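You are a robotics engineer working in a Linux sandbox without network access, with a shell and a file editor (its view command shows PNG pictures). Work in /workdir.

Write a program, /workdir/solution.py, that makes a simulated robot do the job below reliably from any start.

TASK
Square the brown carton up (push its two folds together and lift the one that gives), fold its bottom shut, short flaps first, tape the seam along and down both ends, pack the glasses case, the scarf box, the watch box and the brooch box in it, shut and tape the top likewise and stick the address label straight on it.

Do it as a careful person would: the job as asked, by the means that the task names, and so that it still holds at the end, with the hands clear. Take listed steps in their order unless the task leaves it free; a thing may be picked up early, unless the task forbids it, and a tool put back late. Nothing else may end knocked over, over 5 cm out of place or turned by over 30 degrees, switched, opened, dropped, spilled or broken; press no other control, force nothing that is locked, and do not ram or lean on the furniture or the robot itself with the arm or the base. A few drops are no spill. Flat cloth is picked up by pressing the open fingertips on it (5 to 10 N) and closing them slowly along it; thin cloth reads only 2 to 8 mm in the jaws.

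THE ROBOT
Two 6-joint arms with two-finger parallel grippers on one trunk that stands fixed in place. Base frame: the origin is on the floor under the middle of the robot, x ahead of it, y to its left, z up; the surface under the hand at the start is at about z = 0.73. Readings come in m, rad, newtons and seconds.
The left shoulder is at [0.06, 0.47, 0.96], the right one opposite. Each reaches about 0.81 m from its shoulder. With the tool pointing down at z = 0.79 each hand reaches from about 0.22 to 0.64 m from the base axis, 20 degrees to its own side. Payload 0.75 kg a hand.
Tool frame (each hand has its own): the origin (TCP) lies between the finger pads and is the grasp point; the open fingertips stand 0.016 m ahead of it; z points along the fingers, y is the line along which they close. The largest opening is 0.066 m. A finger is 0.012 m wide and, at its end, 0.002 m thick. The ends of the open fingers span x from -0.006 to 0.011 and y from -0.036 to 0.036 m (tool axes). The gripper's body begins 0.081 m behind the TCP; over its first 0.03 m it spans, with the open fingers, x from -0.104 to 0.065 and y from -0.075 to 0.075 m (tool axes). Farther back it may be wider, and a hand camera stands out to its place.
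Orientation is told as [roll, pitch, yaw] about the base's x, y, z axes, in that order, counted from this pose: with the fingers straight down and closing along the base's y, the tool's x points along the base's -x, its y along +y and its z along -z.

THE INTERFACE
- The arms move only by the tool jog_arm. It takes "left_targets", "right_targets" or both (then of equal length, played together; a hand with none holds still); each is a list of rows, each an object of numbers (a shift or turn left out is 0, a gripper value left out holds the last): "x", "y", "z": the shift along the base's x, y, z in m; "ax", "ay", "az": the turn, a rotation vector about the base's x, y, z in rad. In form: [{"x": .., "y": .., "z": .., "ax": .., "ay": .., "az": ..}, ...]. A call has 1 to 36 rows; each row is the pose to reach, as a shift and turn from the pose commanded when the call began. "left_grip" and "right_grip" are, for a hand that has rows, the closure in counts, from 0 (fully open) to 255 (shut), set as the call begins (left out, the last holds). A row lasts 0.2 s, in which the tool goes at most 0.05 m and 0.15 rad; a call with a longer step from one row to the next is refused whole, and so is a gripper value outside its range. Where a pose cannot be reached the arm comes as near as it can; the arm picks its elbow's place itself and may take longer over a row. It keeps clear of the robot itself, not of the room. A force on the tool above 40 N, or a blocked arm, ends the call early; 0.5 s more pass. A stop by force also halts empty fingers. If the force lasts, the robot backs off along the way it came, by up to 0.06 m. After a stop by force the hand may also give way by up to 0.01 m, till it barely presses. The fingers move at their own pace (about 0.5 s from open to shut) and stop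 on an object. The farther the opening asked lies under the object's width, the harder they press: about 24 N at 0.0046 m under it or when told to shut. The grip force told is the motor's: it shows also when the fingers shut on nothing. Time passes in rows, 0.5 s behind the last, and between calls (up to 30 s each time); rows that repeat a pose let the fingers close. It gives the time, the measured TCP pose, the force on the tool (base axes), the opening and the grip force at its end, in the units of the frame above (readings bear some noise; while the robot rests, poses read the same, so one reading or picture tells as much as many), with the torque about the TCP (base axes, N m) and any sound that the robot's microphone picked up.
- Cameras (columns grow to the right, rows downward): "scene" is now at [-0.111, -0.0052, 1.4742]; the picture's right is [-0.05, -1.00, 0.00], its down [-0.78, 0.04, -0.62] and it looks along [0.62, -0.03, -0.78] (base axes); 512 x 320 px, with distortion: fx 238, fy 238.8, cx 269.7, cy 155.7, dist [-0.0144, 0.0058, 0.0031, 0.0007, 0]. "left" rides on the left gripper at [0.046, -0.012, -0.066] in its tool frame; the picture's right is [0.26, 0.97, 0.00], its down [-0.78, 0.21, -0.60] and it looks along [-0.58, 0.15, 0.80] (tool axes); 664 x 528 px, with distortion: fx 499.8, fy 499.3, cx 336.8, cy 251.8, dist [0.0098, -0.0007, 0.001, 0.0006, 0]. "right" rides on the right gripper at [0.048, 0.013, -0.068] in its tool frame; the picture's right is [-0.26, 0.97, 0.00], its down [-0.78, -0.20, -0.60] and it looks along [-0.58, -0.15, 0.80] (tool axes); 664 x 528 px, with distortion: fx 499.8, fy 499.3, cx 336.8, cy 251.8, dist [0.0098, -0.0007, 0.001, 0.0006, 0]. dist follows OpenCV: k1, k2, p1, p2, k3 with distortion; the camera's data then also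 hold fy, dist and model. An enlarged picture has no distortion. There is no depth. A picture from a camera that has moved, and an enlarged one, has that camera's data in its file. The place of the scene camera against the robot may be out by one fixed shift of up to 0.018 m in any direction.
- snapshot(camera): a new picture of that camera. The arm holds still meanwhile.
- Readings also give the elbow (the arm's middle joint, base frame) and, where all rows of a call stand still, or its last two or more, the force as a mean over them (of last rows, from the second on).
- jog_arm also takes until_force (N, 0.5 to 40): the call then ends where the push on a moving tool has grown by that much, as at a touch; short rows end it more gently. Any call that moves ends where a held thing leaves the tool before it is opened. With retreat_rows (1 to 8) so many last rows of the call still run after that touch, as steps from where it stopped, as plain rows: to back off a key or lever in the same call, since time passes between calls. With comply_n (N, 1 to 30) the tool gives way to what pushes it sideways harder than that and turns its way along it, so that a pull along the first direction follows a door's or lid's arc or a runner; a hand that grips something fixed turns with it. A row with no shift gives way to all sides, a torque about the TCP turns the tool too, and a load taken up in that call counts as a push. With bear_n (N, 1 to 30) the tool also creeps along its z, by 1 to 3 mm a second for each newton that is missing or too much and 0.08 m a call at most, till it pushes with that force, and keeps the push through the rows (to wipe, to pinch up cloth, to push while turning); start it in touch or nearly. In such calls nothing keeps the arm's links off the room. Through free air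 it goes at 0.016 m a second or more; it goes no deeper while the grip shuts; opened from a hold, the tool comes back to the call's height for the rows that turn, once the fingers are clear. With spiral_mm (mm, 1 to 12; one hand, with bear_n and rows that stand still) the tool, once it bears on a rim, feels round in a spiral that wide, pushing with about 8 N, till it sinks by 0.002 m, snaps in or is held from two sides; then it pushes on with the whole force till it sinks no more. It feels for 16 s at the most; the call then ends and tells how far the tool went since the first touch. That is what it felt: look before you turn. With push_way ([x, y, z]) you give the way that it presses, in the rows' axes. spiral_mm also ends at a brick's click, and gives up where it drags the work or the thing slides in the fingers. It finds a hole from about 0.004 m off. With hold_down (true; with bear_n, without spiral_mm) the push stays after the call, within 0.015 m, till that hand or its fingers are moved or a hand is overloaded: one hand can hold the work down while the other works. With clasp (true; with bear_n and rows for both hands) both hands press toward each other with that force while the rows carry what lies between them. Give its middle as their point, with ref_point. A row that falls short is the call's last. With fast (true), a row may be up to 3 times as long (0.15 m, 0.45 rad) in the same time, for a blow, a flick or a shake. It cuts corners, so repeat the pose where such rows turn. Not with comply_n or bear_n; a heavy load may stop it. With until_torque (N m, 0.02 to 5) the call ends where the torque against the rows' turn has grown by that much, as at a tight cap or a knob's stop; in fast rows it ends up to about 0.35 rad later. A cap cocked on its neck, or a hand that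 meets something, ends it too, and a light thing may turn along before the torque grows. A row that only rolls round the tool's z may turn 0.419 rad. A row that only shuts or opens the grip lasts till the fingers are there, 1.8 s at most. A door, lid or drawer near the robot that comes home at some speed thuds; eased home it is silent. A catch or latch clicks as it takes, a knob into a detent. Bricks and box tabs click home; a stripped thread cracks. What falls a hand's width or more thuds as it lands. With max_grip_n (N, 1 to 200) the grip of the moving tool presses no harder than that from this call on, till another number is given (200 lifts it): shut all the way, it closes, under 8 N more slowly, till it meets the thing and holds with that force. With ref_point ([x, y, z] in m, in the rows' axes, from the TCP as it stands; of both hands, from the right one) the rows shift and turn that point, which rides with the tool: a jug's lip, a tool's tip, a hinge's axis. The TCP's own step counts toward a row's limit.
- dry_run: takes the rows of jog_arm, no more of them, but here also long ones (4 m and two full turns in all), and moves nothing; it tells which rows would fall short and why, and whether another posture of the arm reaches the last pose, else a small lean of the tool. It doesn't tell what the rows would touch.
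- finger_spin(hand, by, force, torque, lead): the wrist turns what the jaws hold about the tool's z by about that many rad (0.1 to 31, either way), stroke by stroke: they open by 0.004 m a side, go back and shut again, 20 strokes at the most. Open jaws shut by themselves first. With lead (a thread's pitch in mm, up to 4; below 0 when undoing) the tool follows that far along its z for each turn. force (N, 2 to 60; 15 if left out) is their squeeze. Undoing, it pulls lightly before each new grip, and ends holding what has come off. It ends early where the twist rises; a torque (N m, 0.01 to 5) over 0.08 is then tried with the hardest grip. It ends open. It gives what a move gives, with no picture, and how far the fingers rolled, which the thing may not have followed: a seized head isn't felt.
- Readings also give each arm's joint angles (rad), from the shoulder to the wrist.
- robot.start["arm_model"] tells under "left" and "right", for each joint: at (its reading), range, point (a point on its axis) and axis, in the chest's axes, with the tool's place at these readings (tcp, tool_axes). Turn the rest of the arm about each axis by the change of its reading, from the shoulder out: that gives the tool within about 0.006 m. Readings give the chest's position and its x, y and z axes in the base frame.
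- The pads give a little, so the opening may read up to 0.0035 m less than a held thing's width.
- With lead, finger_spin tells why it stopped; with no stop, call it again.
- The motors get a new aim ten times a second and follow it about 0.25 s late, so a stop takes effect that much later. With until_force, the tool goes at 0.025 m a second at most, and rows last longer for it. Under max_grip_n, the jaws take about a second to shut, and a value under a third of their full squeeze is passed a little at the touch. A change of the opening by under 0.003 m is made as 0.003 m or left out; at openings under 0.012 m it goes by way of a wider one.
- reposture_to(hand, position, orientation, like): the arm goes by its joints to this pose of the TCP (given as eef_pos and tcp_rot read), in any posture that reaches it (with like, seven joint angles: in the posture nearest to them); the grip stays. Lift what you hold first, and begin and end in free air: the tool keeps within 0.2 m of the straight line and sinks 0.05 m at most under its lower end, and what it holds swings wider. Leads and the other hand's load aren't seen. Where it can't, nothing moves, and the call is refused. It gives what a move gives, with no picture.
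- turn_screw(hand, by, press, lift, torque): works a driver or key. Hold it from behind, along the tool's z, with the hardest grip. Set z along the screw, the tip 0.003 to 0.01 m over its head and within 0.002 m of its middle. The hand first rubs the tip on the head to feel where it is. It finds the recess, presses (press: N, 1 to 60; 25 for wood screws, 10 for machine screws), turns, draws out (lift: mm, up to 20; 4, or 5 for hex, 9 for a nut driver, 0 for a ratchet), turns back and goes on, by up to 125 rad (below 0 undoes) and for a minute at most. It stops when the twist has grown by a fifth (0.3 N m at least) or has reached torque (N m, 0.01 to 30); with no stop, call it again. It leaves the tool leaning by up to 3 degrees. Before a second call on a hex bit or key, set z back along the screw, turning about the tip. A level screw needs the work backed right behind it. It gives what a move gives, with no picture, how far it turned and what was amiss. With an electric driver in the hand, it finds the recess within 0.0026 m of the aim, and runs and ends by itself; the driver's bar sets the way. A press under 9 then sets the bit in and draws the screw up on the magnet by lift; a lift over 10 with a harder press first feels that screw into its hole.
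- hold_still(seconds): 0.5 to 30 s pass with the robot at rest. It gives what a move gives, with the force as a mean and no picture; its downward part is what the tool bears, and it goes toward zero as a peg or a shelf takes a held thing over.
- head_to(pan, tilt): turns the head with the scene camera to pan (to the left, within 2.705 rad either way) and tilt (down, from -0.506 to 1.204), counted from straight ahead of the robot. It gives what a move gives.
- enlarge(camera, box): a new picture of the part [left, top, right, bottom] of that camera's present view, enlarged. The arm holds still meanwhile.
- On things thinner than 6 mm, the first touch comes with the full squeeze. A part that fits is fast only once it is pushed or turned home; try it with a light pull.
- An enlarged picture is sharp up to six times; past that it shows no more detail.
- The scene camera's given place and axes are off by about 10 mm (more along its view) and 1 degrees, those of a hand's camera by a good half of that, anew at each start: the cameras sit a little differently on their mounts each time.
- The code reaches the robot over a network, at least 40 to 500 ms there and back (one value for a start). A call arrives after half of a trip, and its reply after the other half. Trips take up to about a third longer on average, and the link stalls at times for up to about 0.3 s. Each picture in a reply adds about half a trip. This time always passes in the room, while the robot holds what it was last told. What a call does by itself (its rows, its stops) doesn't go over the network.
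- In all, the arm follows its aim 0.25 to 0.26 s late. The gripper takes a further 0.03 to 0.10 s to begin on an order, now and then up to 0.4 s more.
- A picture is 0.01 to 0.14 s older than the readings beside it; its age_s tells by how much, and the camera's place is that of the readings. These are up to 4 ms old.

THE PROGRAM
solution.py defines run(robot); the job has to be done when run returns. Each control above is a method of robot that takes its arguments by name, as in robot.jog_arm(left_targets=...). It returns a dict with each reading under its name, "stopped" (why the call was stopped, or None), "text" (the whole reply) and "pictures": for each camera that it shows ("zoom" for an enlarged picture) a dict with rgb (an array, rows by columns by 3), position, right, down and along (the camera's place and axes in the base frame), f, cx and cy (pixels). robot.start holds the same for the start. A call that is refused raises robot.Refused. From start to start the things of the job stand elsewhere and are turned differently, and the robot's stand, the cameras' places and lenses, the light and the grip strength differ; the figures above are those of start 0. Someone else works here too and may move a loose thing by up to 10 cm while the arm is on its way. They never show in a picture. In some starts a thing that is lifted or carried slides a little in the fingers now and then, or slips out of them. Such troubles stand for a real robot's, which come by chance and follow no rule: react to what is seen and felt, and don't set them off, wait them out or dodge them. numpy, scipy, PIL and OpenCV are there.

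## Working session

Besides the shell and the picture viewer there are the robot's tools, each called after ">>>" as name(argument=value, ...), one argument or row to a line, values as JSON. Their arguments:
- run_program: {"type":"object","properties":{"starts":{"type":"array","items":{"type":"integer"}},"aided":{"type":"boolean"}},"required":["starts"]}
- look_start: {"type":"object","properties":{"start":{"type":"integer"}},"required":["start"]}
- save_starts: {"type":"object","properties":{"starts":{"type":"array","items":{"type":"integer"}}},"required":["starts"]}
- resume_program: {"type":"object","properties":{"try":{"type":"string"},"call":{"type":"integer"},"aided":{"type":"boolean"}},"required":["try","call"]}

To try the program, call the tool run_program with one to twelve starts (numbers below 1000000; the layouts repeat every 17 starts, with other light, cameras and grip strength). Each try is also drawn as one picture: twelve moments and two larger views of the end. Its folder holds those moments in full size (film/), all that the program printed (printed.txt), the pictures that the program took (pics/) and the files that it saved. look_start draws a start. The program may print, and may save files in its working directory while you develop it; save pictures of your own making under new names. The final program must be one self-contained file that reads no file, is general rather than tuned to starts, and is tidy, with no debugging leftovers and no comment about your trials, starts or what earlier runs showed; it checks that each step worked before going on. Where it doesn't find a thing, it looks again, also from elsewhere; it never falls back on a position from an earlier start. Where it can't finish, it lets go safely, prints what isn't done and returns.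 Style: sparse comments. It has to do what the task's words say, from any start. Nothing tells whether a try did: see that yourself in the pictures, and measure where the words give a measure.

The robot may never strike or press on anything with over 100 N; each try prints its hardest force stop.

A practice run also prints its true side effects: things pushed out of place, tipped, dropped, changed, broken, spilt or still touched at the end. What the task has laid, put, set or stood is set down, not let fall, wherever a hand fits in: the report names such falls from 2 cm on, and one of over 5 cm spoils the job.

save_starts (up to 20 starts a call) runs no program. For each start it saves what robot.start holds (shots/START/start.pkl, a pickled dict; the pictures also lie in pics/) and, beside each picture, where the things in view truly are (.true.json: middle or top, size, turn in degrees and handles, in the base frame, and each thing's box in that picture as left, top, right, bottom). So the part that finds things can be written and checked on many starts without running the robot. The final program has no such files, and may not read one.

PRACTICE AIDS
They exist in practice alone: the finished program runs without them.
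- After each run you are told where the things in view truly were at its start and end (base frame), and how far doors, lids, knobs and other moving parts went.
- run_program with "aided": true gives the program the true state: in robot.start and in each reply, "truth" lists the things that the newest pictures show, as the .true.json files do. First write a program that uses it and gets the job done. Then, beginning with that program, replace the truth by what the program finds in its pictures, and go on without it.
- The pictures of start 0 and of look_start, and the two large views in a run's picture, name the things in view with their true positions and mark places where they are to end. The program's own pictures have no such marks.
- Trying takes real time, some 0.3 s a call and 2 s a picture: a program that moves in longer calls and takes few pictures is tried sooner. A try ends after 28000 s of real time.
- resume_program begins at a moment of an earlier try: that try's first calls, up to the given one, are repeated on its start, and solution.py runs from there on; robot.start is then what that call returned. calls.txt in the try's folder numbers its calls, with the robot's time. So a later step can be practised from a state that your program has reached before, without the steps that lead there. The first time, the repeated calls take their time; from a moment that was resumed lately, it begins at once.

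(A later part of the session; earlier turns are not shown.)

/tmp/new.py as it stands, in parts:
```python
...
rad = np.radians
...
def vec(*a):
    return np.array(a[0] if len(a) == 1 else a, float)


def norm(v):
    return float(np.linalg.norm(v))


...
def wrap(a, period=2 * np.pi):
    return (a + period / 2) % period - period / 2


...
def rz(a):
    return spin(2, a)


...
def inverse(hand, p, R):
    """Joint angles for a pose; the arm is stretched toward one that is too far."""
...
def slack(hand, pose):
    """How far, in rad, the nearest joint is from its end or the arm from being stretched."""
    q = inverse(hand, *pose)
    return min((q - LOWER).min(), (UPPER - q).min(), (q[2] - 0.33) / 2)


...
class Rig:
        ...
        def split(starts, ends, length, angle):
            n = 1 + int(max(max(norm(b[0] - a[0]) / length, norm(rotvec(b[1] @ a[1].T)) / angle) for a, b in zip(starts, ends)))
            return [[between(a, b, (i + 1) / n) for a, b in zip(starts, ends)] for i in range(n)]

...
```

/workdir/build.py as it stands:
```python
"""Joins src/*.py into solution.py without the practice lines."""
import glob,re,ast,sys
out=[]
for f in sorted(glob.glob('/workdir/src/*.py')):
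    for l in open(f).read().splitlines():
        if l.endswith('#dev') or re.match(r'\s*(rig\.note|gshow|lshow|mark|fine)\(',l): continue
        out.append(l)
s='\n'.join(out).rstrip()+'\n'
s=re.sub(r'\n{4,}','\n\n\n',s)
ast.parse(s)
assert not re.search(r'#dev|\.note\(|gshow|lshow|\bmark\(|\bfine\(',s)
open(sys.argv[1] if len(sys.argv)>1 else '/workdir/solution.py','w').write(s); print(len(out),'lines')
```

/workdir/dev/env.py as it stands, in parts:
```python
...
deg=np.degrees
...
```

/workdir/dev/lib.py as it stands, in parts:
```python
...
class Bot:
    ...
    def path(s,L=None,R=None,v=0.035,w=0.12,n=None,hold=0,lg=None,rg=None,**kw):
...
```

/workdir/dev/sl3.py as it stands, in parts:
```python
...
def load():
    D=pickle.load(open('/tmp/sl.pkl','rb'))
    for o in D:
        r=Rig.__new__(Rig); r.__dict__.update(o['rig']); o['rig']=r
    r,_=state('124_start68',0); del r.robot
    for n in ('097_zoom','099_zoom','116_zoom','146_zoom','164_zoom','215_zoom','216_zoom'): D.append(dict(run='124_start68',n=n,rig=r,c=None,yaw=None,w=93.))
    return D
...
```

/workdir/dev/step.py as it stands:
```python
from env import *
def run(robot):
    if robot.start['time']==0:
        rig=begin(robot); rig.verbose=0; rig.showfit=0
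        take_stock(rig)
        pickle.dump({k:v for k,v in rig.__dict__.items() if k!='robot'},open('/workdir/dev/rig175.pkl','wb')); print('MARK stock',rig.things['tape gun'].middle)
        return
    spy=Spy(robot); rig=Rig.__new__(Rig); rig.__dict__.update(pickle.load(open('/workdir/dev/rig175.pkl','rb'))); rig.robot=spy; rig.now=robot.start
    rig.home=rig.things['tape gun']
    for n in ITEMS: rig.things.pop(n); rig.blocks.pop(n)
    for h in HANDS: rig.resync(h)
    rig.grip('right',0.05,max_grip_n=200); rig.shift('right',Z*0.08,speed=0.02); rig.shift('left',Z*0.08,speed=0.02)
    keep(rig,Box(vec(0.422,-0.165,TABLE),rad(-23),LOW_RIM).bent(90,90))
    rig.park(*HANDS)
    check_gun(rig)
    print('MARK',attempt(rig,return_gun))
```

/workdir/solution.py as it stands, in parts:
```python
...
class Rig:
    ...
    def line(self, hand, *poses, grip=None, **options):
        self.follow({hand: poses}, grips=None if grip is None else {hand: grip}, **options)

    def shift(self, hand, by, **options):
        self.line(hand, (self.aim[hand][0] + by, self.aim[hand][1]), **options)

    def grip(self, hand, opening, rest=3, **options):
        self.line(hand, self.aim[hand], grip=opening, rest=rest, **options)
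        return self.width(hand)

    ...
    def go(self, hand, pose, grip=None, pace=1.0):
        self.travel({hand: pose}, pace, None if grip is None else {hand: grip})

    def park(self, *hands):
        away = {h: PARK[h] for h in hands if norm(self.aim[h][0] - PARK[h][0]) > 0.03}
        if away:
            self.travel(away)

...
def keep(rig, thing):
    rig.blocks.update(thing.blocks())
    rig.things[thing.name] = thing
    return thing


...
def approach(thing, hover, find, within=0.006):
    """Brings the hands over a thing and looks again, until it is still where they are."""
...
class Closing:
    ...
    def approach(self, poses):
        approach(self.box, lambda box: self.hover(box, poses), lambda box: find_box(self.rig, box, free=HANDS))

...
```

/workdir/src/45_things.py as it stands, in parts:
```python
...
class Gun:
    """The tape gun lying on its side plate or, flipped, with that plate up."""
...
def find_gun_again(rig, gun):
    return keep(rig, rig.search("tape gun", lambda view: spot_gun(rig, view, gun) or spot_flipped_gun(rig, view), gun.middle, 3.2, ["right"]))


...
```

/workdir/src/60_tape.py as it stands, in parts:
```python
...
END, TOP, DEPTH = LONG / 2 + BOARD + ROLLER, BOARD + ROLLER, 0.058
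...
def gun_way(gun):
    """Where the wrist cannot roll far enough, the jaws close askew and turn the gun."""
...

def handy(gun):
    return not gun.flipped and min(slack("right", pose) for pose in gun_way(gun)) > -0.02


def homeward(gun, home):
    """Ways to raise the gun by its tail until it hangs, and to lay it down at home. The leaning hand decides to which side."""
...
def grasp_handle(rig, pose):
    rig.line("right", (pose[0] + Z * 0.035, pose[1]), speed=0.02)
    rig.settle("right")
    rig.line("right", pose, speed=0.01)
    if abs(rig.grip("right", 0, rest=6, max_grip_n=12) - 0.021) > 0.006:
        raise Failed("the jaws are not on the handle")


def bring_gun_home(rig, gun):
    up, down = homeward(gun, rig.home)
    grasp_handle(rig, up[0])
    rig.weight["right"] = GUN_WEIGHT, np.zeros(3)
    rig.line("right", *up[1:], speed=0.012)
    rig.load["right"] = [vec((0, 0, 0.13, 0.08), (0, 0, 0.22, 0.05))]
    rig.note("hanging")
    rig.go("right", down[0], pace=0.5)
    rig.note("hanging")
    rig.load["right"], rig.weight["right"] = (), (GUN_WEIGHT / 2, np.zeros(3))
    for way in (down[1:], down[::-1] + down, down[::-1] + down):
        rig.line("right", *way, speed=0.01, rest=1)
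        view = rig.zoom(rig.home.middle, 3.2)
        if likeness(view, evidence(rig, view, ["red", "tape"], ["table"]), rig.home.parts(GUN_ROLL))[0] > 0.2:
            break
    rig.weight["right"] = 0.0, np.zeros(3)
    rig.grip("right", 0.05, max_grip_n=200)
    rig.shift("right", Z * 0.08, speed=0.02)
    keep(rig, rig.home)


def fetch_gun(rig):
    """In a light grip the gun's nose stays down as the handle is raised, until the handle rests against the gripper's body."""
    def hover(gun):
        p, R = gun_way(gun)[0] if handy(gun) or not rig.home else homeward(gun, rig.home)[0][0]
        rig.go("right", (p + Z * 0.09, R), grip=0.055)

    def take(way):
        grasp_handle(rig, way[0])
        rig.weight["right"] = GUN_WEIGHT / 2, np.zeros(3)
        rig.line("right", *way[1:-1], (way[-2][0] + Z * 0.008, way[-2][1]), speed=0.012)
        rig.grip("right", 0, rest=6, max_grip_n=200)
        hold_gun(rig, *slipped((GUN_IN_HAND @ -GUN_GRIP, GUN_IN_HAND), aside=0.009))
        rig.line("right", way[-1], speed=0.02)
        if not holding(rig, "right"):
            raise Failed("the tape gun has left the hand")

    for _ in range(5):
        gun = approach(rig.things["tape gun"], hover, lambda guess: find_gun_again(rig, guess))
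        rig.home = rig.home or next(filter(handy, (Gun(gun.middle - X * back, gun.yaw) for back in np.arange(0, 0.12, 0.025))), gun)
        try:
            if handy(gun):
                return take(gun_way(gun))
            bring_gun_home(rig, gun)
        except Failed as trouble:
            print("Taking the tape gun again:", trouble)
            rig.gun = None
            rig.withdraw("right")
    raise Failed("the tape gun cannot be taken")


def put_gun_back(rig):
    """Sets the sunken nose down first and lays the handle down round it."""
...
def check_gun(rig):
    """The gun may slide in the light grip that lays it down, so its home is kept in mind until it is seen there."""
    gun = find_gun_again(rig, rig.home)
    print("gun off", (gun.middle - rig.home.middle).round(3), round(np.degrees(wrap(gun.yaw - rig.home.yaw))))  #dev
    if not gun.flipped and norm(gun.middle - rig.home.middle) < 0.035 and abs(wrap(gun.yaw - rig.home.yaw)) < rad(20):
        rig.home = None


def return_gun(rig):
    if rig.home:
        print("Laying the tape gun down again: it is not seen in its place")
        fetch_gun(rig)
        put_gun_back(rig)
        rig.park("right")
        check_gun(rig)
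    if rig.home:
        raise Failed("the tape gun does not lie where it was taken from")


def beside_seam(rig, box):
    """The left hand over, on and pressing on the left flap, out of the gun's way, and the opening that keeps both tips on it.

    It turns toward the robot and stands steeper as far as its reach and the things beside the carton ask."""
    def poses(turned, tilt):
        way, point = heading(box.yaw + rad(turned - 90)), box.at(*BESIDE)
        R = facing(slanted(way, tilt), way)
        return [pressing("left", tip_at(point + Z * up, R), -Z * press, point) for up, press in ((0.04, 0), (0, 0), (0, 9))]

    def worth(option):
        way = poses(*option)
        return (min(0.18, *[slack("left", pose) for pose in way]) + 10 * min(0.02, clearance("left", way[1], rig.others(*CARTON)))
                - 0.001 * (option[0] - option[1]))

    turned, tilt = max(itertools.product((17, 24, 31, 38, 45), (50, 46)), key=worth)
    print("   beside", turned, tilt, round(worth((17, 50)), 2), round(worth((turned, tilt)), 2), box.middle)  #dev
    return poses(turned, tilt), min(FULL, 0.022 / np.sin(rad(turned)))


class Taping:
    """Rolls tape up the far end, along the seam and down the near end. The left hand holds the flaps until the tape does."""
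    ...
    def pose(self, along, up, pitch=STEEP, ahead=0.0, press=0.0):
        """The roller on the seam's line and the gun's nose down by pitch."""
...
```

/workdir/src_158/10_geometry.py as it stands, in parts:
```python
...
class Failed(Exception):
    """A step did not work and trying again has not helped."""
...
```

View /workdir/runs/161_start175/film.png

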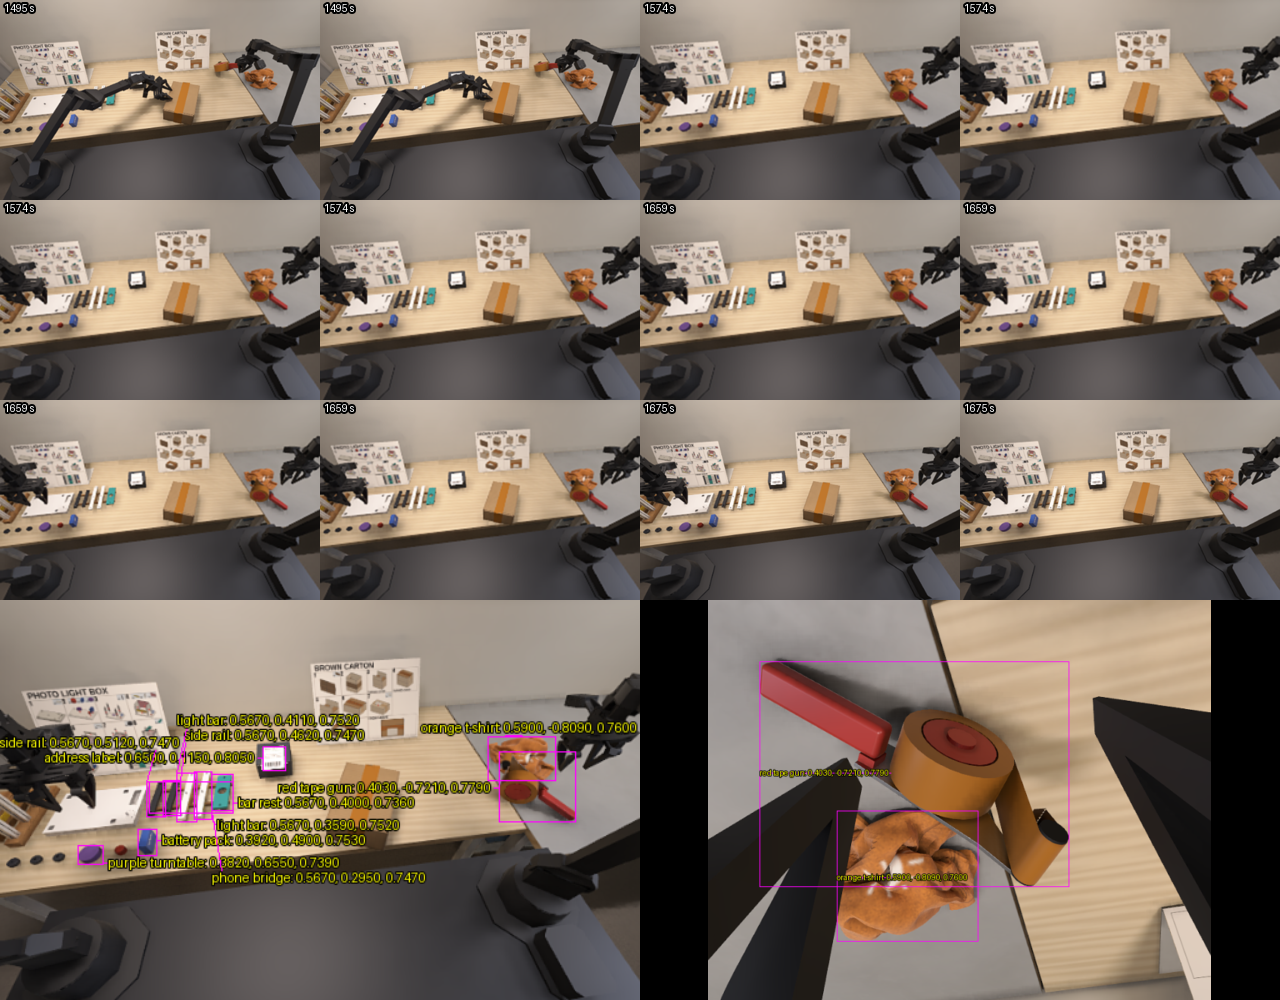

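```bash
cd /workdir && python - <<'E'
def sub(f,a,b):
    s=open(f).read(); assert s.count(a)==1,(f,a); open(f,'w').write(s.replace(a,b))
s=open('src/60_tape.py').read()
a=s.index('def return_gun'); b=s.index('def beside_seam')
s=s[:a]+'''def slide_gun_home(rig, gun):
    up, down = homeward(gun, rig.home)
    grasp_handle(rig, up[0])
    rig.line("right", down[-1], speed=0.008, swing=0.06, rest=2, max_grip_n=200)
    rig.grip("right", 0.05)
    rig.shift("right", Z * 0.08, speed=0.02)
    keep(rig, rig.home)


def return_gun(rig):
    def hover(gun):
        p, R = homeward(gun, rig.home)[0][0]
        rig.go("right", (p + Z * 0.09, R), grip=0.055)

    if rig.home:
        print("The tape gun is not seen in its place, so it is brought there")
        gun = approach(rig.things["tape gun"], hover, lambda guess: find_gun_again(rig, guess))
        (bring_gun_home if gun.flipped else slide_gun_home)(rig, gun)
        rig.park("right")
        check_gun(rig)
    if rig.home:
        raise Failed("the tape gun does not lie where it was taken from")


'''+s[b:]
open('src/60_tape.py','w').write(s)
E
grep -n "^def slack" -A12 src/10_geometry.py; grep -n "^LOWER\|^UPPER" src/*.py; cp dev/stub.py solution.py
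```

```text
141:def slack(hand, pose):
142-    """How far, in rad, the nearest joint is from its end or the arm from being stretched."""
143-    q = inverse(hand, *pose)
144-    return min((q - LOWER).min(), (UPPER - q).min(), (q[2] - 0.33) / 2)
145-
146-
147-def levers(hand, q, local):
148-    """How a point on the tool moves with each joint."""
149-    p, R = forward(hand, q + np.eye(7, 6) * 1e-5)
150-    points = p + R @ local
151-    return (points[:6] - points[6]) / 1e-5
152-
153-
src/10_geometry.py:101:LOWER = vec(-3.0, -1.8, 0.035, -2.92, 0.15, -2.92)
src/10_geometry.py:102:UPPER = vec(3.0, 1.2217, 3.106, 2.92, 2.199, 2.92)
src/10_geometry.py:107:UPPER_ARM = vec(0.0595, 0, 0.3)
```

>>> resume_program(
  try="158_start175",
  call=633,
)

```text
start 175: the program ran to its end; ended at 1549 s after 21 calls; force stops 0; side effects: none; picture: runs/162_start175/film.png
truly, at the start (base frame, m): brown carton middle [0.487, -0.145, 0.732], turned -90.0 degrees; glasses case middle [0.453, 0.105, 0.748], turned -89.0 degrees; brown carton inside top [0.442, -0.145, 0.818], turned -90.0 degrees; scarf box middle [0.537, 0.105, 0.745], turned -92.0 degrees; watch box middle [0.367, 0.055, 0.75], turned -88.0 degrees; brooch box middle [0.369, 0.221, 0.744], turned -39.0 degrees; address label middle [0.65, 0.115, 0.805], turned -90.0 degrees; brown carton left bottom flap middle [0.397, -0.11, 0.739], turned to 0.0 degrees (shut 90.0, open 0.0); brown carton front bottom flap middle [0.393, -0.145, 0.732], turned to 0.0 degrees (shut 90.0, open 0.0); brown carton left wall middle [0.487, -0.11, 0.739], turned to 2.0 degrees (shut 90.0, open 0.0); brown carton back bottom flap middle [0.393, -0.315, 0.742], turned to 0.0 degrees (shut 90.0,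 open 0.0); brown carton back wall middle [0.487, -0.315, 0.742], turned to 178.0 degrees (shut 90.0, open 0.0); brown carton left top flap middle [0.577, -0.11, 0.739], turned to 0.0 degrees (shut 90.0, open 0.0); brown carton front top flap middle [0.581, -0.145, 0.732], turned to 0.0 degrees (shut 90.0, open 0.0); phone bridge middle [0.567, 0.295, 0.747], turned -90.0 degrees; brown carton back top flap middle [0.581, -0.315, 0.742], turned to 0.0 degrees (shut 90.0, open 0.0)
truly, at the end (base frame, m): brown carton middle [0.391, -0.247, 0.782], turned 157.0 degrees; address label middle [0.65, 0.115, 0.805], turned -90.0 degrees; battery pack middle [0.392, 0.49, 0.753], turned -86.0 degrees; purple turntable middle [0.382, 0.655, 0.739], turned -90.0 degrees; red tape gun middle [0.498, -0.561, 0.759], turned 10.0 degrees; side rail middle [0.567, 0.512, 0.747], turned -90.0 degrees; side rail middle [0.567, 0.462, 0.747], turned -90.0 degrees; light bar middle [0.567, 0.411, 0.752], turned 0.0 degrees; bar rest middle [0.567, 0.4, 0.736], turned -90.0 degrees; light bar middle [0.567, 0.359, 0.752], turned 0.0 degrees; phone bridge middle [0.567, 0.295, 0.747], turned -90.0 degrees; orange t-shirt middle [0.59, -0.809, 0.76], its own corners (two of the hem, then the upper outer ends) [[0.604, -0.843, 0.737], [0.607, -0.816, 0.731], [0.675, -0.751, 0.731], [0.489, -0.837, 0.731]], the middle of its top edge [0.572, -0.765, 0.732], 21% lying open
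truly, parts that move: brown carton left bottom flap turns from 90 (shut) to 0 (open) degrees: 0 at the start, 0 to 0 on the way, 0 at the end; brown carton front bottom flap turns from 90 (shut) to 0 (open) degrees: 0 at the start, 0 to 0 on the way, 0 at the end; brown carton left wall turns from 90 (shut) to 0 (open) degrees: 2 at the start, 2 to 88 on the way, 88 at the end; brown carton back bottom flap turns from 90 (shut) to 0 (open) degrees: 0 at the start, 0 to 0 on the way, 0 at the end; brown carton back wall turns from 90 (shut) to 0 (open) degrees: 178 at the start, 92 to 178 on the way, 92 at the end; brown carton left top flap turns from 90 (shut) to 0 (open) degrees: 0 at the start, 0 to 90 on the way, 90 at the end; brown carton front top flap turns from 90 (shut) to 0 (open) degrees: 0 at the start, 0 to 90.1 on the way, 90.1 at the end; brown carton back top flap turns from 90 (shut) to 0 (open) degrees: 0 at the start, 0 to 90.3 on the way, 90.3 at the end
MARK True
```

```bash
cd /workdir && cp dev/solution_158.py solution.py; grep -v ^flipped $(ls -dt runs/*_start175 | head -1)/log.txt | tail -30
```

```text
gun off [0.107 0.015 0.   ] 1
The tape gun is not seen in its place, so it is brought there
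gun off [-0.003  0.005  0.   ] 0
MARK True
```

```bash
cd /workdir && python - <<'E'
import sys,glob,json,re
sys.path.insert(0,'dev')
from env import *
seen={}
for f in glob.glob('/workdir/shots/*/pics/*.true.json'):
    d=json.load(open(f)); L=d if isinstance(d,list) else d.get('things') or next(v for v in d.values() if isinstance(v,list))
    for t in L:
        if 'gun' in t['name']: seen[int(f.split('/')[3])]=t
def elbow(g): return min(inverse('right',*p)[2] for p in gun_way(g))
for s,t in sorted(seen.items()):
    c=t.get('centre') or t.get('middle'); y=rad(t.get('yaw',t.get('turn')))
    g=Gun(vec(c)-rz(y)@vec(0.021,0.005,0),y)
    print(s,s%17,c,round(deg(y)),round(elbow(g),2),handy(g))
for x in np.arange(.46,.64,.02): 
    g=Gun((x,-.565),rad(10)); print(round(x,2),round(elbow(g),2),handy(g))
E
grep -l "force on the tool passed" runs/*/log.txt | wc -l; grep -h -A1 "force on the tool passed its limit.*\|right hand): the force" runs/1[0-5]*/log.txt | grep qR | sed 's/.*qR//' | awk -F, '{print $4}' | sort -n | head -30 | tr '\n' ' '
```

```text
0 0 [0.486, -0.506, 0.759] 17 1.5 True
1 1 [0.451, -0.566, 0.759] 10 1.62 True
0.46 1.49 True
0.48 1.39 True
0.5 1.27 True
0.52 1.15 True
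0.54 1.0 True
0.56 0.82 True
0.58 0.57 True
0.6 0.2 False
0.62 0.2 False
11
 0.253  0.583  0.698  1.892  1.915  1.929  1.944  1.962  1.976  1.986  1.991  1.993  1.993  1.997  1.997  2.002  2.108 
```

```bash
cd /workdir && sed -n 52,97p src/60_tape.py > /tmp/old_part.txt && python - <<'E'
def sub(f,a,b):
    s=open(f).read(); assert s.count(a)==1,(f,a); open(f,'w').write(s.replace(a,b))
f='src/60_tape.py'
sub(f,'''def handy(gun):
    return not gun.flipped and min(slack("right", pose) for pose in gun_way(gun)) > -0.02
''','''def handy(gun, bend=0.85):
    """The gun is within reach, with the elbow still bent when it bears the weight."""
    way = gun_way(gun)
    return not gun.flipped and min(slack("right", pose) for pose in way) > -0.02 and inverse("right", *way[-1])[2] > bend


def gun_home(gun):
    nearer = (Gun(gun.middle - X * back, gun.yaw) for back in np.arange(0, 0.12, 0.0125))
    return gun if handy(gun) else next((place for place in nearer if handy(place, 1.0)), gun)


def lies_near(gun, home, distance, degrees):
    return not gun.flipped and norm(gun.middle - home.middle) < distance and abs(wrap(gun.yaw - home.yaw)) < rad(degrees)
''')
sub(f,'''def bring_gun_home(rig, gun):
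    up, down = homeward(gun, rig.home)
    grasp_handle(rig, up[0])
''','''def swing_gun_home(rig, up, down):
''')
sub(f,'''    rig.weight["right"] = 0.0, np.zeros(3)
    rig.grip("right", 0.05, max_grip_n=200)
    rig.shift("right", Z * 0.08, speed=0.02)
    keep(rig, rig.home)
''','''    rig.weight["right"] = 0.0, np.zeros(3)


def bring_gun_home(rig, gun):
    """From nearby the gun is slid along the table."""
    up, down = homeward(gun, rig.home)
    grasp_handle(rig, up[0])
    if lies_near(gun, rig.home, 0.15, 35):
        rig.line("right", down[-1], speed=0.008, swing=0.06, rest=2, max_grip_n=200)
    else:
        swing_gun_home(rig, up, down)
    rig.grip("right", 0.05, max_grip_n=200)
    rig.shift("right", Z * 0.08, speed=0.02)
    keep(rig, rig.home)
''')
s=open(f).read(); a=s.index('def slide_gun_home'); b=s.index('def return_gun'); open(f,'w').write(s[:a]+s[b:])
sub(f,'(bring_gun_home if gun.flipped else slide_gun_home)(rig, gun)','bring_gun_home(rig, gun)')
sub(f,'next(filter(handy, (Gun(gun.middle - X * back, gun.yaw) for back in np.arange(0, 0.12, 0.025))), gun)','gun_home(gun)')
sub(f,'not gun.flipped and norm(gun.middle - rig.home.middle) < 0.035 and abs(wrap(gun.yaw - rig.home.yaw)) < rad(20)','lies_near(gun, rig.home, 0.035, 20)')
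sub('dev/step.py','''    check_gun(rig)
''','''    first,rig.home=rig.home,None
    fetch_gun(rig); print('home',rig.home.middle)
    rig.go('right',Taping(rig,False).pose(END+0.03,0.06),pace=0.6)
    put_gun_back(rig); rig.park('right'); check_gun(rig); print('reset',rig.home)
    rig.home=first; check_gun(rig)
''')
E
python build.py /tmp/new.py && diff dev/solution_158.py /tmp/new.py; python -m pyflakes /tmp/new.py 2>&1 | head; cp dev/stub.py solution.py
```

```text
2622 lines
1230a1231,1234
> def find_gun_again(rig, gun):
>     return keep(rig, rig.search("tape gun", lambda view: spot_gun(rig, view, gun) or spot_flipped_gun(rig, view), gun.middle, 3.2, ["right"]))
> 
> 
1807,1808c1811,1823
< def handy(gun):
<     return not gun.flipped and min(slack("right", pose) for pose in gun_way(gun)) > -0.02
---
> def handy(gun, bend=0.85):
>     """The gun is within reach, with the elbow still bent when it bears the weight."""
>     way = gun_way(gun)
>     return not gun.flipped and min(slack("right", pose) for pose in way) > -0.02 and inverse("right", *way[-1])[2] > bend
> 
> 
> def gun_home(gun):
>     nearer = (Gun(gun.middle - X * back, gun.yaw) for back in np.arange(0, 0.12, 0.0125))
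>     return gun if handy(gun) else next((place for place in nearer if handy(place, 1.0)), gun)
> 
> 
> def lies_near(gun, home, distance, degrees):
>     return not gun.flipped and norm(gun.middle - home.middle) < distance and abs(wrap(gun.yaw - home.yaw)) < rad(degrees)
1832,1834c1847
< def bring_gun_home(rig, gun):
<     up, down = homeward(gun, rig.home)
<     grasp_handle(rig, up[0])
---
> def swing_gun_home(rig, up, down):
1845a1859,1868
> 
> 
> def bring_gun_home(rig, gun):
>     """From nearby the gun is slid along the table."""
>     up, down = homeward(gun, rig.home)
>     grasp_handle(rig, up[0])
>     if lies_near(gun, rig.home, 0.15, 35):
>         rig.line("right", down[-1], speed=0.008, swing=0.06, rest=2, max_grip_n=200)
>     else:
>         swing_gun_home(rig, up, down)
1857,1859d1879
<     def find(gun):
<         return keep(rig, rig.search("tape gun", lambda view: spot_gun(rig, view, gun) or spot_flipped_gun(rig, view), gun.middle, 3.2, ["right"]))
< 
1871,1872c1891,1892
<         gun = approach(rig.things["tape gun"], hover, find)
<         rig.home = rig.home or next(filter(handy, (Gun(gun.middle - X * back, gun.yaw) for back in np.arange(0, 0.12, 0.025))), gun)
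---
>         gun = approach(rig.things["tape gun"], hover, lambda guess: find_gun_again(rig, guess))
>         rig.home = rig.home or gun_home(gun)
1895a1916,1937
> def check_gun(rig):
>     """The gun may slide in the light grip that lays it down, so its home is kept in mind until it is seen there."""
>     gun = find_gun_again(rig, rig.home)
>     if lies_near(gun, rig.home, 0.035, 20):
>         rig.home = None
> 
> 
> def return_gun(rig):
>     def hover(gun):
>         p, R = homeward(gun, rig.home)[0][0]
>         rig.go("right", (p + Z * 0.09, R), grip=0.055)
> 
>     if rig.home:
>         print("The tape gun is not seen in its place, so it is brought there")
>         gun = approach(rig.things["tape gun"], hover, lambda guess: find_gun_again(rig, guess))
>         bring_gun_home(rig, gun)
>         rig.park("right")
>         check_gun(rig)
>     if rig.home:
>         raise Failed("the tape gun does not lie where it was taken from")
> 
> 
2162d2203
<     rig.home = None
2516a2558,2559
>     with contextlib.suppress(Failed):
>         check_gun(rig)
2543c2586,2587
<          ("stick the label on", stick_label)]
---
>          ("stick the label on", stick_label),
>          ("put the tape gun in its place", return_gun)]
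python3.13: No module named pyflakes
```

>>> resume_program(
  try="158_start175",
  call=633,
)

```text
start 175: the program ran to its end; ended at 1651 s after 56 calls; force stops 0; side effects: none; picture: runs/163_start175/film.png
truly, at the start (base frame, m): brown carton middle [0.487, -0.145, 0.732], turned -90.0 degrees; glasses case middle [0.453, 0.105, 0.748], turned -89.0 degrees; brown carton inside top [0.442, -0.145, 0.818], turned -90.0 degrees; scarf box middle [0.537, 0.105, 0.745], turned -92.0 degrees; watch box middle [0.367, 0.055, 0.75], turned -88.0 degrees; brooch box middle [0.369, 0.221, 0.744], turned -39.0 degrees; address label middle [0.65, 0.115, 0.805], turned -90.0 degrees; brown carton left bottom flap middle [0.397, -0.11, 0.739], turned to 0.0 degrees (shut 90.0, open 0.0); brown carton front bottom flap middle [0.393, -0.145, 0.732], turned to 0.0 degrees (shut 90.0, open 0.0); brown carton left wall middle [0.487, -0.11, 0.739], turned to 2.0 degrees (shut 90.0, open 0.0); brown carton back bottom flap middle [0.393, -0.315, 0.742], turned to 0.0 degrees (shut 90.0, open 0.0); brown carton back wall middle [0.487, -0.315, 0.742], turned to 178.0 degrees (shut 90.0, open 0.0); brown carton left top flap middle [0.577, -0.11, 0.739], turned to 0.0 degrees (shut 90.0, open 0.0); brown carton front top flap middle [0.581, -0.145, 0.732], turned to 0.0 degrees (shut 90.0, open 0.0); phone bridge middle [0.567, 0.295, 0.747], turned -90.0 degrees; brown carton back top flap middle [0.581, -0.315, 0.742], turned to 0.0 degrees (shut 90.0, open 0.0)
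truly, at the end (base frame, m): brown carton middle [0.391, -0.247, 0.782], turned 157.0 degrees; address label middle [0.65, 0.115, 0.805], turned -90.0 degrees; battery pack middle [0.392, 0.49, 0.753], turned -86.0 degrees; purple turntable middle [0.382, 0.655, 0.739], turned -90.0 degrees; red tape gun middle [0.5, -0.561, 0.759], turned 10.0 degrees; side rail middle [0.567, 0.512, 0.747], turned -90.0 degrees; side rail middle [0.567, 0.462, 0.747], turned -90.0 degrees; light bar middle [0.567, 0.411, 0.752], turned 0.0 degrees; bar rest middle [0.567, 0.4, 0.736], turned -90.0 degrees; light bar middle [0.567, 0.359, 0.752], turned 0.0 degrees; phone bridge middle [0.567, 0.295, 0.747], turned -90.0 degrees; orange t-shirt middle [0.59, -0.809, 0.76], its own corners (two of the hem, then the upper outer ends) [[0.604, -0.843, 0.737], [0.607, -0.816, 0.731], [0.675, -0.751, 0.731], [0.489, -0.837, 0.731]], the middle of its top edge [0.572, -0.765, 0.732], 21% lying open
truly, parts that move: brown carton left bottom flap turns from 90 (shut) to 0 (open) degrees: 0 at the start, 0 to 0 on the way, 0 at the end; brown carton front bottom flap turns from 90 (shut) to 0 (open) degrees: 0 at the start, 0 to 0 on the way, 0 at the end; brown carton left wall turns from 90 (shut) to 0 (open) degrees: 2 at the start, 2 to 88 on the way, 88 at the end; brown carton back bottom flap turns from 90 (shut) to 0 (open) degrees: 0 at the start, 0 to 0 on the way, 0 at the end; brown carton back wall turns from 90 (shut) to 0 (open) degrees: 178 at the start, 92 to 178 on the way, 92 at the end; brown carton left top flap turns from 90 (shut) to 0 (open) degrees: 0 at the start, 0 to 90 on the way, 90 at the end; brown carton front top flap turns from 90 (shut) to 0 (open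) degrees: 0 at the start, 0 to 90.1 on the way, 90.1 at the end; brown carton back top flap turns from 90 (shut) to 0 (open) degrees: 0 at the start, 0 to 90.3 on the way, 90.3 at the end
MARK True
```

```bash
cd /workdir && cp dev/solution_158.py solution.py; grep -v ^flipped $(ls -dt runs/*_start175 | head -1)/log.txt | tail -30
```

```text
home [ 0.539 -0.559  0.759]
gun off [0.005 0.002 0.   ] 1
reset None
gun off [0.063 0.018 0.   ] 2
The tape gun is not seen in its place, so it is brought there
gun off [-0.001  0.004  0.   ] 0
MARK True
```

```bash
cd /workdir && python build.py && cp solution.py dev/solution_164.py && rm -rf src_164 && cp -r src src_164 && python -c "import solution" && grep -nE '#dev|imwrite|open\(|pickle|truth' solution.py; ls runs | grep -E 'start(17[6-9]|18[0-7])$'
```

```text
2622 lines
```

>>> run_program(
  starts=[176,177,178,179,180,181,182,183,184,185,186,187],
)

```text
start 176: the program ran to its end; ended at 1412 s after 709 calls; force stops 0; side effects: none; picture: runs/164_start176/film.png
truly, at the start (base frame, m): brown carton middle [0.487, -0.145, 0.732], turned -90.0 degrees; glasses case middle [0.453, 0.105, 0.748], turned -89.0 degrees; brown carton inside top [0.442, -0.145, 0.818], turned -90.0 degrees; scarf box middle [0.554, 0.086, 0.745], turned -89.0 degrees; watch box middle [0.367, 0.055, 0.75], turned -88.0 degrees; brooch box middle [0.336, 0.226, 0.744], turned 38.0 degrees; address label middle [0.65, 0.115, 0.805], turned -90.0 degrees; brown carton front bottom flap middle [0.393, -0.145, 0.732], turned to 0.0 degrees (shut 90.0, open 0.0); brown carton back bottom flap middle [0.393, -0.315, 0.742], turned to 0.0 degrees (shut 90.0, open 0.0); brown carton left bottom flap middle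 [0.397, -0.11, 0.739], turned to 0.0 degrees (shut 90.0, open 0.0); phone bridge middle [0.567, 0.295, 0.747], turned -90.0 degrees; brown carton back wall middle [0.487, -0.315, 0.742], turned to 178.0 degrees (shut 90.0, open 0.0); brown carton left wall middle [0.487, -0.11, 0.739], turned to 2.0 degrees (shut 90.0, open 0.0); light bar middle [0.567, 0.359, 0.752], turned 0.0 degrees; label feeder middle [0.676, 0.115, 0.767], turned -90.0 degrees; brown carton left top flap middle [0.577, -0.11, 0.739], turned to 0.0 degrees (shut 90.0, open 0.0)
truly, at the end (base frame, m): brown carton middle [0.384, -0.229, 0.782], turned 153.0 degrees; brown carton inside top [0.424, -0.152, 0.738], turned 153.0 degrees; scarf box middle [0.374, -0.17, 0.752], turned 153.0 degrees; address label middle [0.446, -0.113, 0.835], turned -115.0 degrees; battery pack middle [0.392, 0.49, 0.753], turned -86.0 degrees; purple turntable middle [0.382, 0.655, 0.739], turned -90.0 degrees; side rail middle [0.567, 0.512, 0.747], turned -90.0 degrees; red tape gun middle [0.52, -0.57, 0.759], turned 13.0 degrees; side rail middle [0.567, 0.462, 0.747], turned -90.0 degrees; light bar middle [0.567, 0.411, 0.752], turned 0.0 degrees; bar rest middle [0.567, 0.4, 0.736], turned -90.0 degrees; light bar middle [0.567, 0.359, 0.752], turned 0.0 degrees; phone bridge middle [0.567, 0.295, 0.747], turned -90.0 degrees; orange t-shirt middle [0.59, -0.809, 0.76], its own corners (two of the hem, then the upper outer ends) [[0.603, -0.843, 0.737], [0.607, -0.816, 0.731], [0.675, -0.751, 0.731], [0.489, -0.837, 0.731]], the middle of its top edge [0.572, -0.765, 0.732], 21% lying open
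truly, parts that move: brown carton front bottom flap turns from 90 (shut) to 0 (open) degrees: 0 at the start, -1.6 to 90.3 on the way, 90 at the end; brown carton back bottom flap turns from 90 (shut) to 0 (open) degrees: 0 at the start, -1.5 to 90.3 on the way, 90 at the end; brown carton left bottom flap turns from 90 (shut) to 0 (open) degrees: 0 at the start, 0 to 147.8 on the way, 89.7 at the end; brown carton back wall turns from 90 (shut) to 0 (open) degrees: 178 at the start, 45 to 178 on the way, 92.2 at the end; brown carton left wall turns from 90 (shut) to 0 (open) degrees: 2 at the start, 2 to 135 on the way, 87.8 at the end; brown carton left top flap turns from 90 (shut) to 0 (open) degrees: 0 at the start, -1.4 to 126.2 on the way, 90 at the end; brown carton right bottom flap turns from 90 (shut) to 0 (open) degrees: -0 at the start, -0 to 148 on the way, 89.7 at the end; brown carton front top flap turns from 90 (shut) to 0 (open) degrees: 0 at the start, -85.9 to 90.3 on the way, 90.1 at the end
The carton is packed, taped and labelled.

start 177: the program ran to its end; ended at 1256 s after 629 calls; force stops 0; side effects: none; picture: runs/164_start177/film.png
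truly, at the start (base frame, m): glasses case middle [0.357, 0.093, 0.748], turned -89.0 degrees; brown carton inside top [0.258, -0.192, 0.818], turned -76.0 degrees; scarf box middle [0.433, 0.112, 0.745], turned -85.0 degrees; watch box middle [0.274, 0.158, 0.75], turned 4.0 degrees; brooch box middle [0.34, 0.301, 0.744], turned -82.0 degrees; address label middle [0.531, 0.078, 0.805], turned -76.0 degrees; brown carton left wall middle [0.293, -0.147, 0.739], turned to 2.0 degrees (shut 90.0, open 0.0); brown carton left top flap middle [0.38, -0.126, 0.739], turned to 0.0 degrees (shut 90.0, open 0.0); brown carton front top flap middle [0.392, -0.159, 0.732], turned to 0.0 degrees (shut 90.0, open 0.0); brown carton left bottom flap middle [0.205, -0.169, 0.739], turned to 0.0 degrees (shut 90.0, open 0.0); brown carton front bottom flap middle [0.21, -0.204, 0.732], turned to 0.0 degrees (shut 90.0, open 0.0); label feeder middle [0.556, 0.084, 0.767], turned -76.0 degrees; brown carton back wall middle [0.342, -0.347, 0.742], turned to 178.0 degrees (shut 90.0, open 0.0); brown carton back top flap middle [0.433, -0.324, 0.742], turned to 0.0 degrees (shut 90.0, open 0.0); phone bridge middle [0.467, 0.295, 0.747], turned -90.0 degrees; brown carton back bottom flap middle [0.251, -0.369, 0.742], turned to 0.0 degrees (shut 90.0, open 0.0)
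truly, at the end (base frame, m): brown carton middle [0.384, -0.233, 0.782], turned 153.0 degrees; brown carton inside top [0.423, -0.156, 0.738], turned 153.0 degrees; scarf box middle [0.368, -0.17, 0.752], turned -26.0 degrees; address label middle [0.441, -0.121, 0.835], turned -117.0 degrees; battery pack middle [0.292, 0.49, 0.753], turned -86.0 degrees; side rail middle [0.467, 0.512, 0.747], turned -90.0 degrees; side rail middle [0.467, 0.462, 0.747], turned -90.0 degrees; light bar middle [0.467, 0.411, 0.752], turned 0.0 degrees; purple turntable middle [0.282, 0.655, 0.739], turned -90.0 degrees; red tape gun middle [0.42, -0.523, 0.759], turned 15.0 degrees; bar rest middle [0.467, 0.4, 0.736], turned -90.0 degrees; light bar middle [0.467, 0.359, 0.752], turned 0.0 degrees; orange t-shirt middle [0.49, -0.809, 0.76], its own corners (two of the hem, then the upper outer ends) [[0.504, -0.843, 0.737], [0.507, -0.816, 0.731], [0.575, -0.751, 0.731], [0.389, -0.837, 0.731]], the middle of its top edge [0.472, -0.765, 0.732], 21% lying open; phone bridge middle [0.467, 0.295, 0.747], turned -90.0 degrees
truly, parts that move: brown carton left wall turns from 90 (shut) to 0 (open) degrees: 2 at the start, 2 to 135 on the way, 88.2 at the end; brown carton left top flap turns from 90 (shut) to 0 (open) degrees: 0 at the start, -1.5 to 126.2 on the way, 90 at the end; brown carton front top flap turns from 90 (shut) to 0 (open) degrees: 0 at the start, -82 to 90.3 on the way, 90 at the end; brown carton left bottom flap turns from 90 (shut) to 0 (open) degrees: 0 at the start, 0 to 147.7 on the way, 89.7 at the end; brown carton front bottom flap turns from 90 (shut) to 0 (open) degrees: 0 at the start, -0.8 to 90.3 on the way, 90 at the end; brown carton back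 wall turns from 90 (shut) to 0 (open) degrees: 178 at the start, 45 to 178 on the way, 91.8 at the end; brown carton back top flap turns from 90 (shut) to 0 (open) degrees: 0 at the start, -86.1 to 90.3 on the way, 90.2 at the end; brown carton back bottom flap turns from 90 (shut) to 0 (open) degrees: 0 at the start, 0 to 90.3 on the way, 90 at the end
The carton is packed, taped and labelled.

start 178: the program ran to its end; ended at 1291 s after 648 calls; force stops 0; side effects: none; picture: runs/164_start178/film.png
truly, at the start (base frame, m): brown carton middle [0.487, -0.145, 0.732], turned -90.0 degrees; glasses case middle [0.451, 0.083, 0.748], turned 80.0 degrees; brown carton inside top [0.442, -0.145, 0.818], turned -90.0 degrees; scarf box middle [0.565, 0.132, 0.745], turned 87.0 degrees; watch box middle [0.367, 0.055, 0.75], turned -88.0 degrees; brooch box middle [0.34, 0.246, 0.744], turned -116.0 degrees; address label middle [0.65, 0.115, 0.805], turned -90.0 degrees; brown carton left bottom flap middle [0.397, -0.11, 0.739], turned to 0.0 degrees (shut 90.0, open 0.0); brown carton front bottom flap middle [0.393, -0.145, 0.732], turned to 0.0 degrees (shut 90.0, open 0.0); brown carton left wall middle [0.487, -0.11, 0.739], turned to 2.0 degrees (shut 90.0, open 0.0); brown carton back bottom flap middle [0.393, -0.315, 0.742], turned to 0.0 degrees (shut 90.0, open 0.0); brown carton back wall middle [0.487, -0.315, 0.742], turned to 178.0 degrees (shut 90.0, open 0.0); brown carton left top flap middle [0.577, -0.11, 0.739], turned to 0.0 degrees (shut 90.0, open 0.0); brown carton front top flap middle [0.581, -0.145, 0.732], turned to 0.0 degrees (shut 90.0, open 0.0); brown carton back top flap middle [0.581, -0.315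, 0.742], turned to 0.0 degrees (shut 90.0, open 0.0)
truly, at the end (base frame, m): brown carton middle [0.388, -0.243, 0.782], turned 155.0 degrees; brown carton inside top [0.424, -0.164, 0.738], turned 155.0 degrees; scarf box middle [0.369, -0.182, 0.752], turned 155.0 degrees; address label middle [0.441, -0.126, 0.835], turned -112.0 degrees; battery pack middle [0.392, 0.49, 0.753], turned -86.0 degrees; purple turntable middle [0.382, 0.655, 0.739], turned -90.0 degrees; red tape gun middle [0.518, -0.572, 0.759], turned 10.0 degrees; side rail middle [0.567, 0.512, 0.747], turned -90.0 degrees; side rail middle [0.567, 0.462, 0.747], turned -90.0 degrees; light bar middle [0.567, 0.411, 0.752], turned 0.0 degrees; bar rest middle [0.567, 0.4, 0.736], turned -90.0 degrees; light bar middle [0.567, 0.359, 0.752], turned 0.0 degrees; phone bridge middle [0.567, 0.295, 0.747], turned -90.0 degrees; orange t-shirt middle [0.59, -0.809, 0.76], its own corners (two of the hem, then the upper outer ends) [[0.604, -0.843, 0.737], [0.607, -0.816, 0.731], [0.675, -0.751, 0.731], [0.489, -0.837, 0.731]], the middle of its top edge [0.572, -0.765, 0.732], 21% lying open
truly, parts that move: brown carton left bottom flap turns from 90 (shut) to 0 (open) degrees: 0 at the start, 0 to 147.8 on the way, 89.7 at the end; brown carton front bottom flap turns from 90 (shut) to 0 (open) degrees: 0 at the start, -1.3 to 90.3 on the way, 90 at the end; brown carton left wall turns from 90 (shut) to 0 (open) degrees: 2 at the start, 2 to 135 on the way, 88.4 at the end; brown carton back bottom flap turns from 90 (shut) to 0 (open) degrees: 0 at the start, 0 to 90.3 on the way, 90 at the end; brown carton back wall turns from 90 (shut) to 0 (open) degrees: 178 at the start, 45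 to 178 on the way, 91.6 at the end; brown carton left top flap turns from 90 (shut) to 0 (open) degrees: 0 at the start, -1.5 to 126.2 on the way, 90 at the end; brown carton front top flap turns from 90 (shut) to 0 (open) degrees: 0 at the start, -82.8 to 90.3 on the way, 90 at the end; brown carton back top flap turns from 90 (shut) to 0 (open) degrees: 0 at the start, -82.8 to 90.3 on the way, 90.3 at the end
The carton is packed, taped and labelled.

start 179: the program ran to its end; ended at 1940 s after 1112 calls; force stops 0; side effects: none; picture: runs/164_start179/film.png
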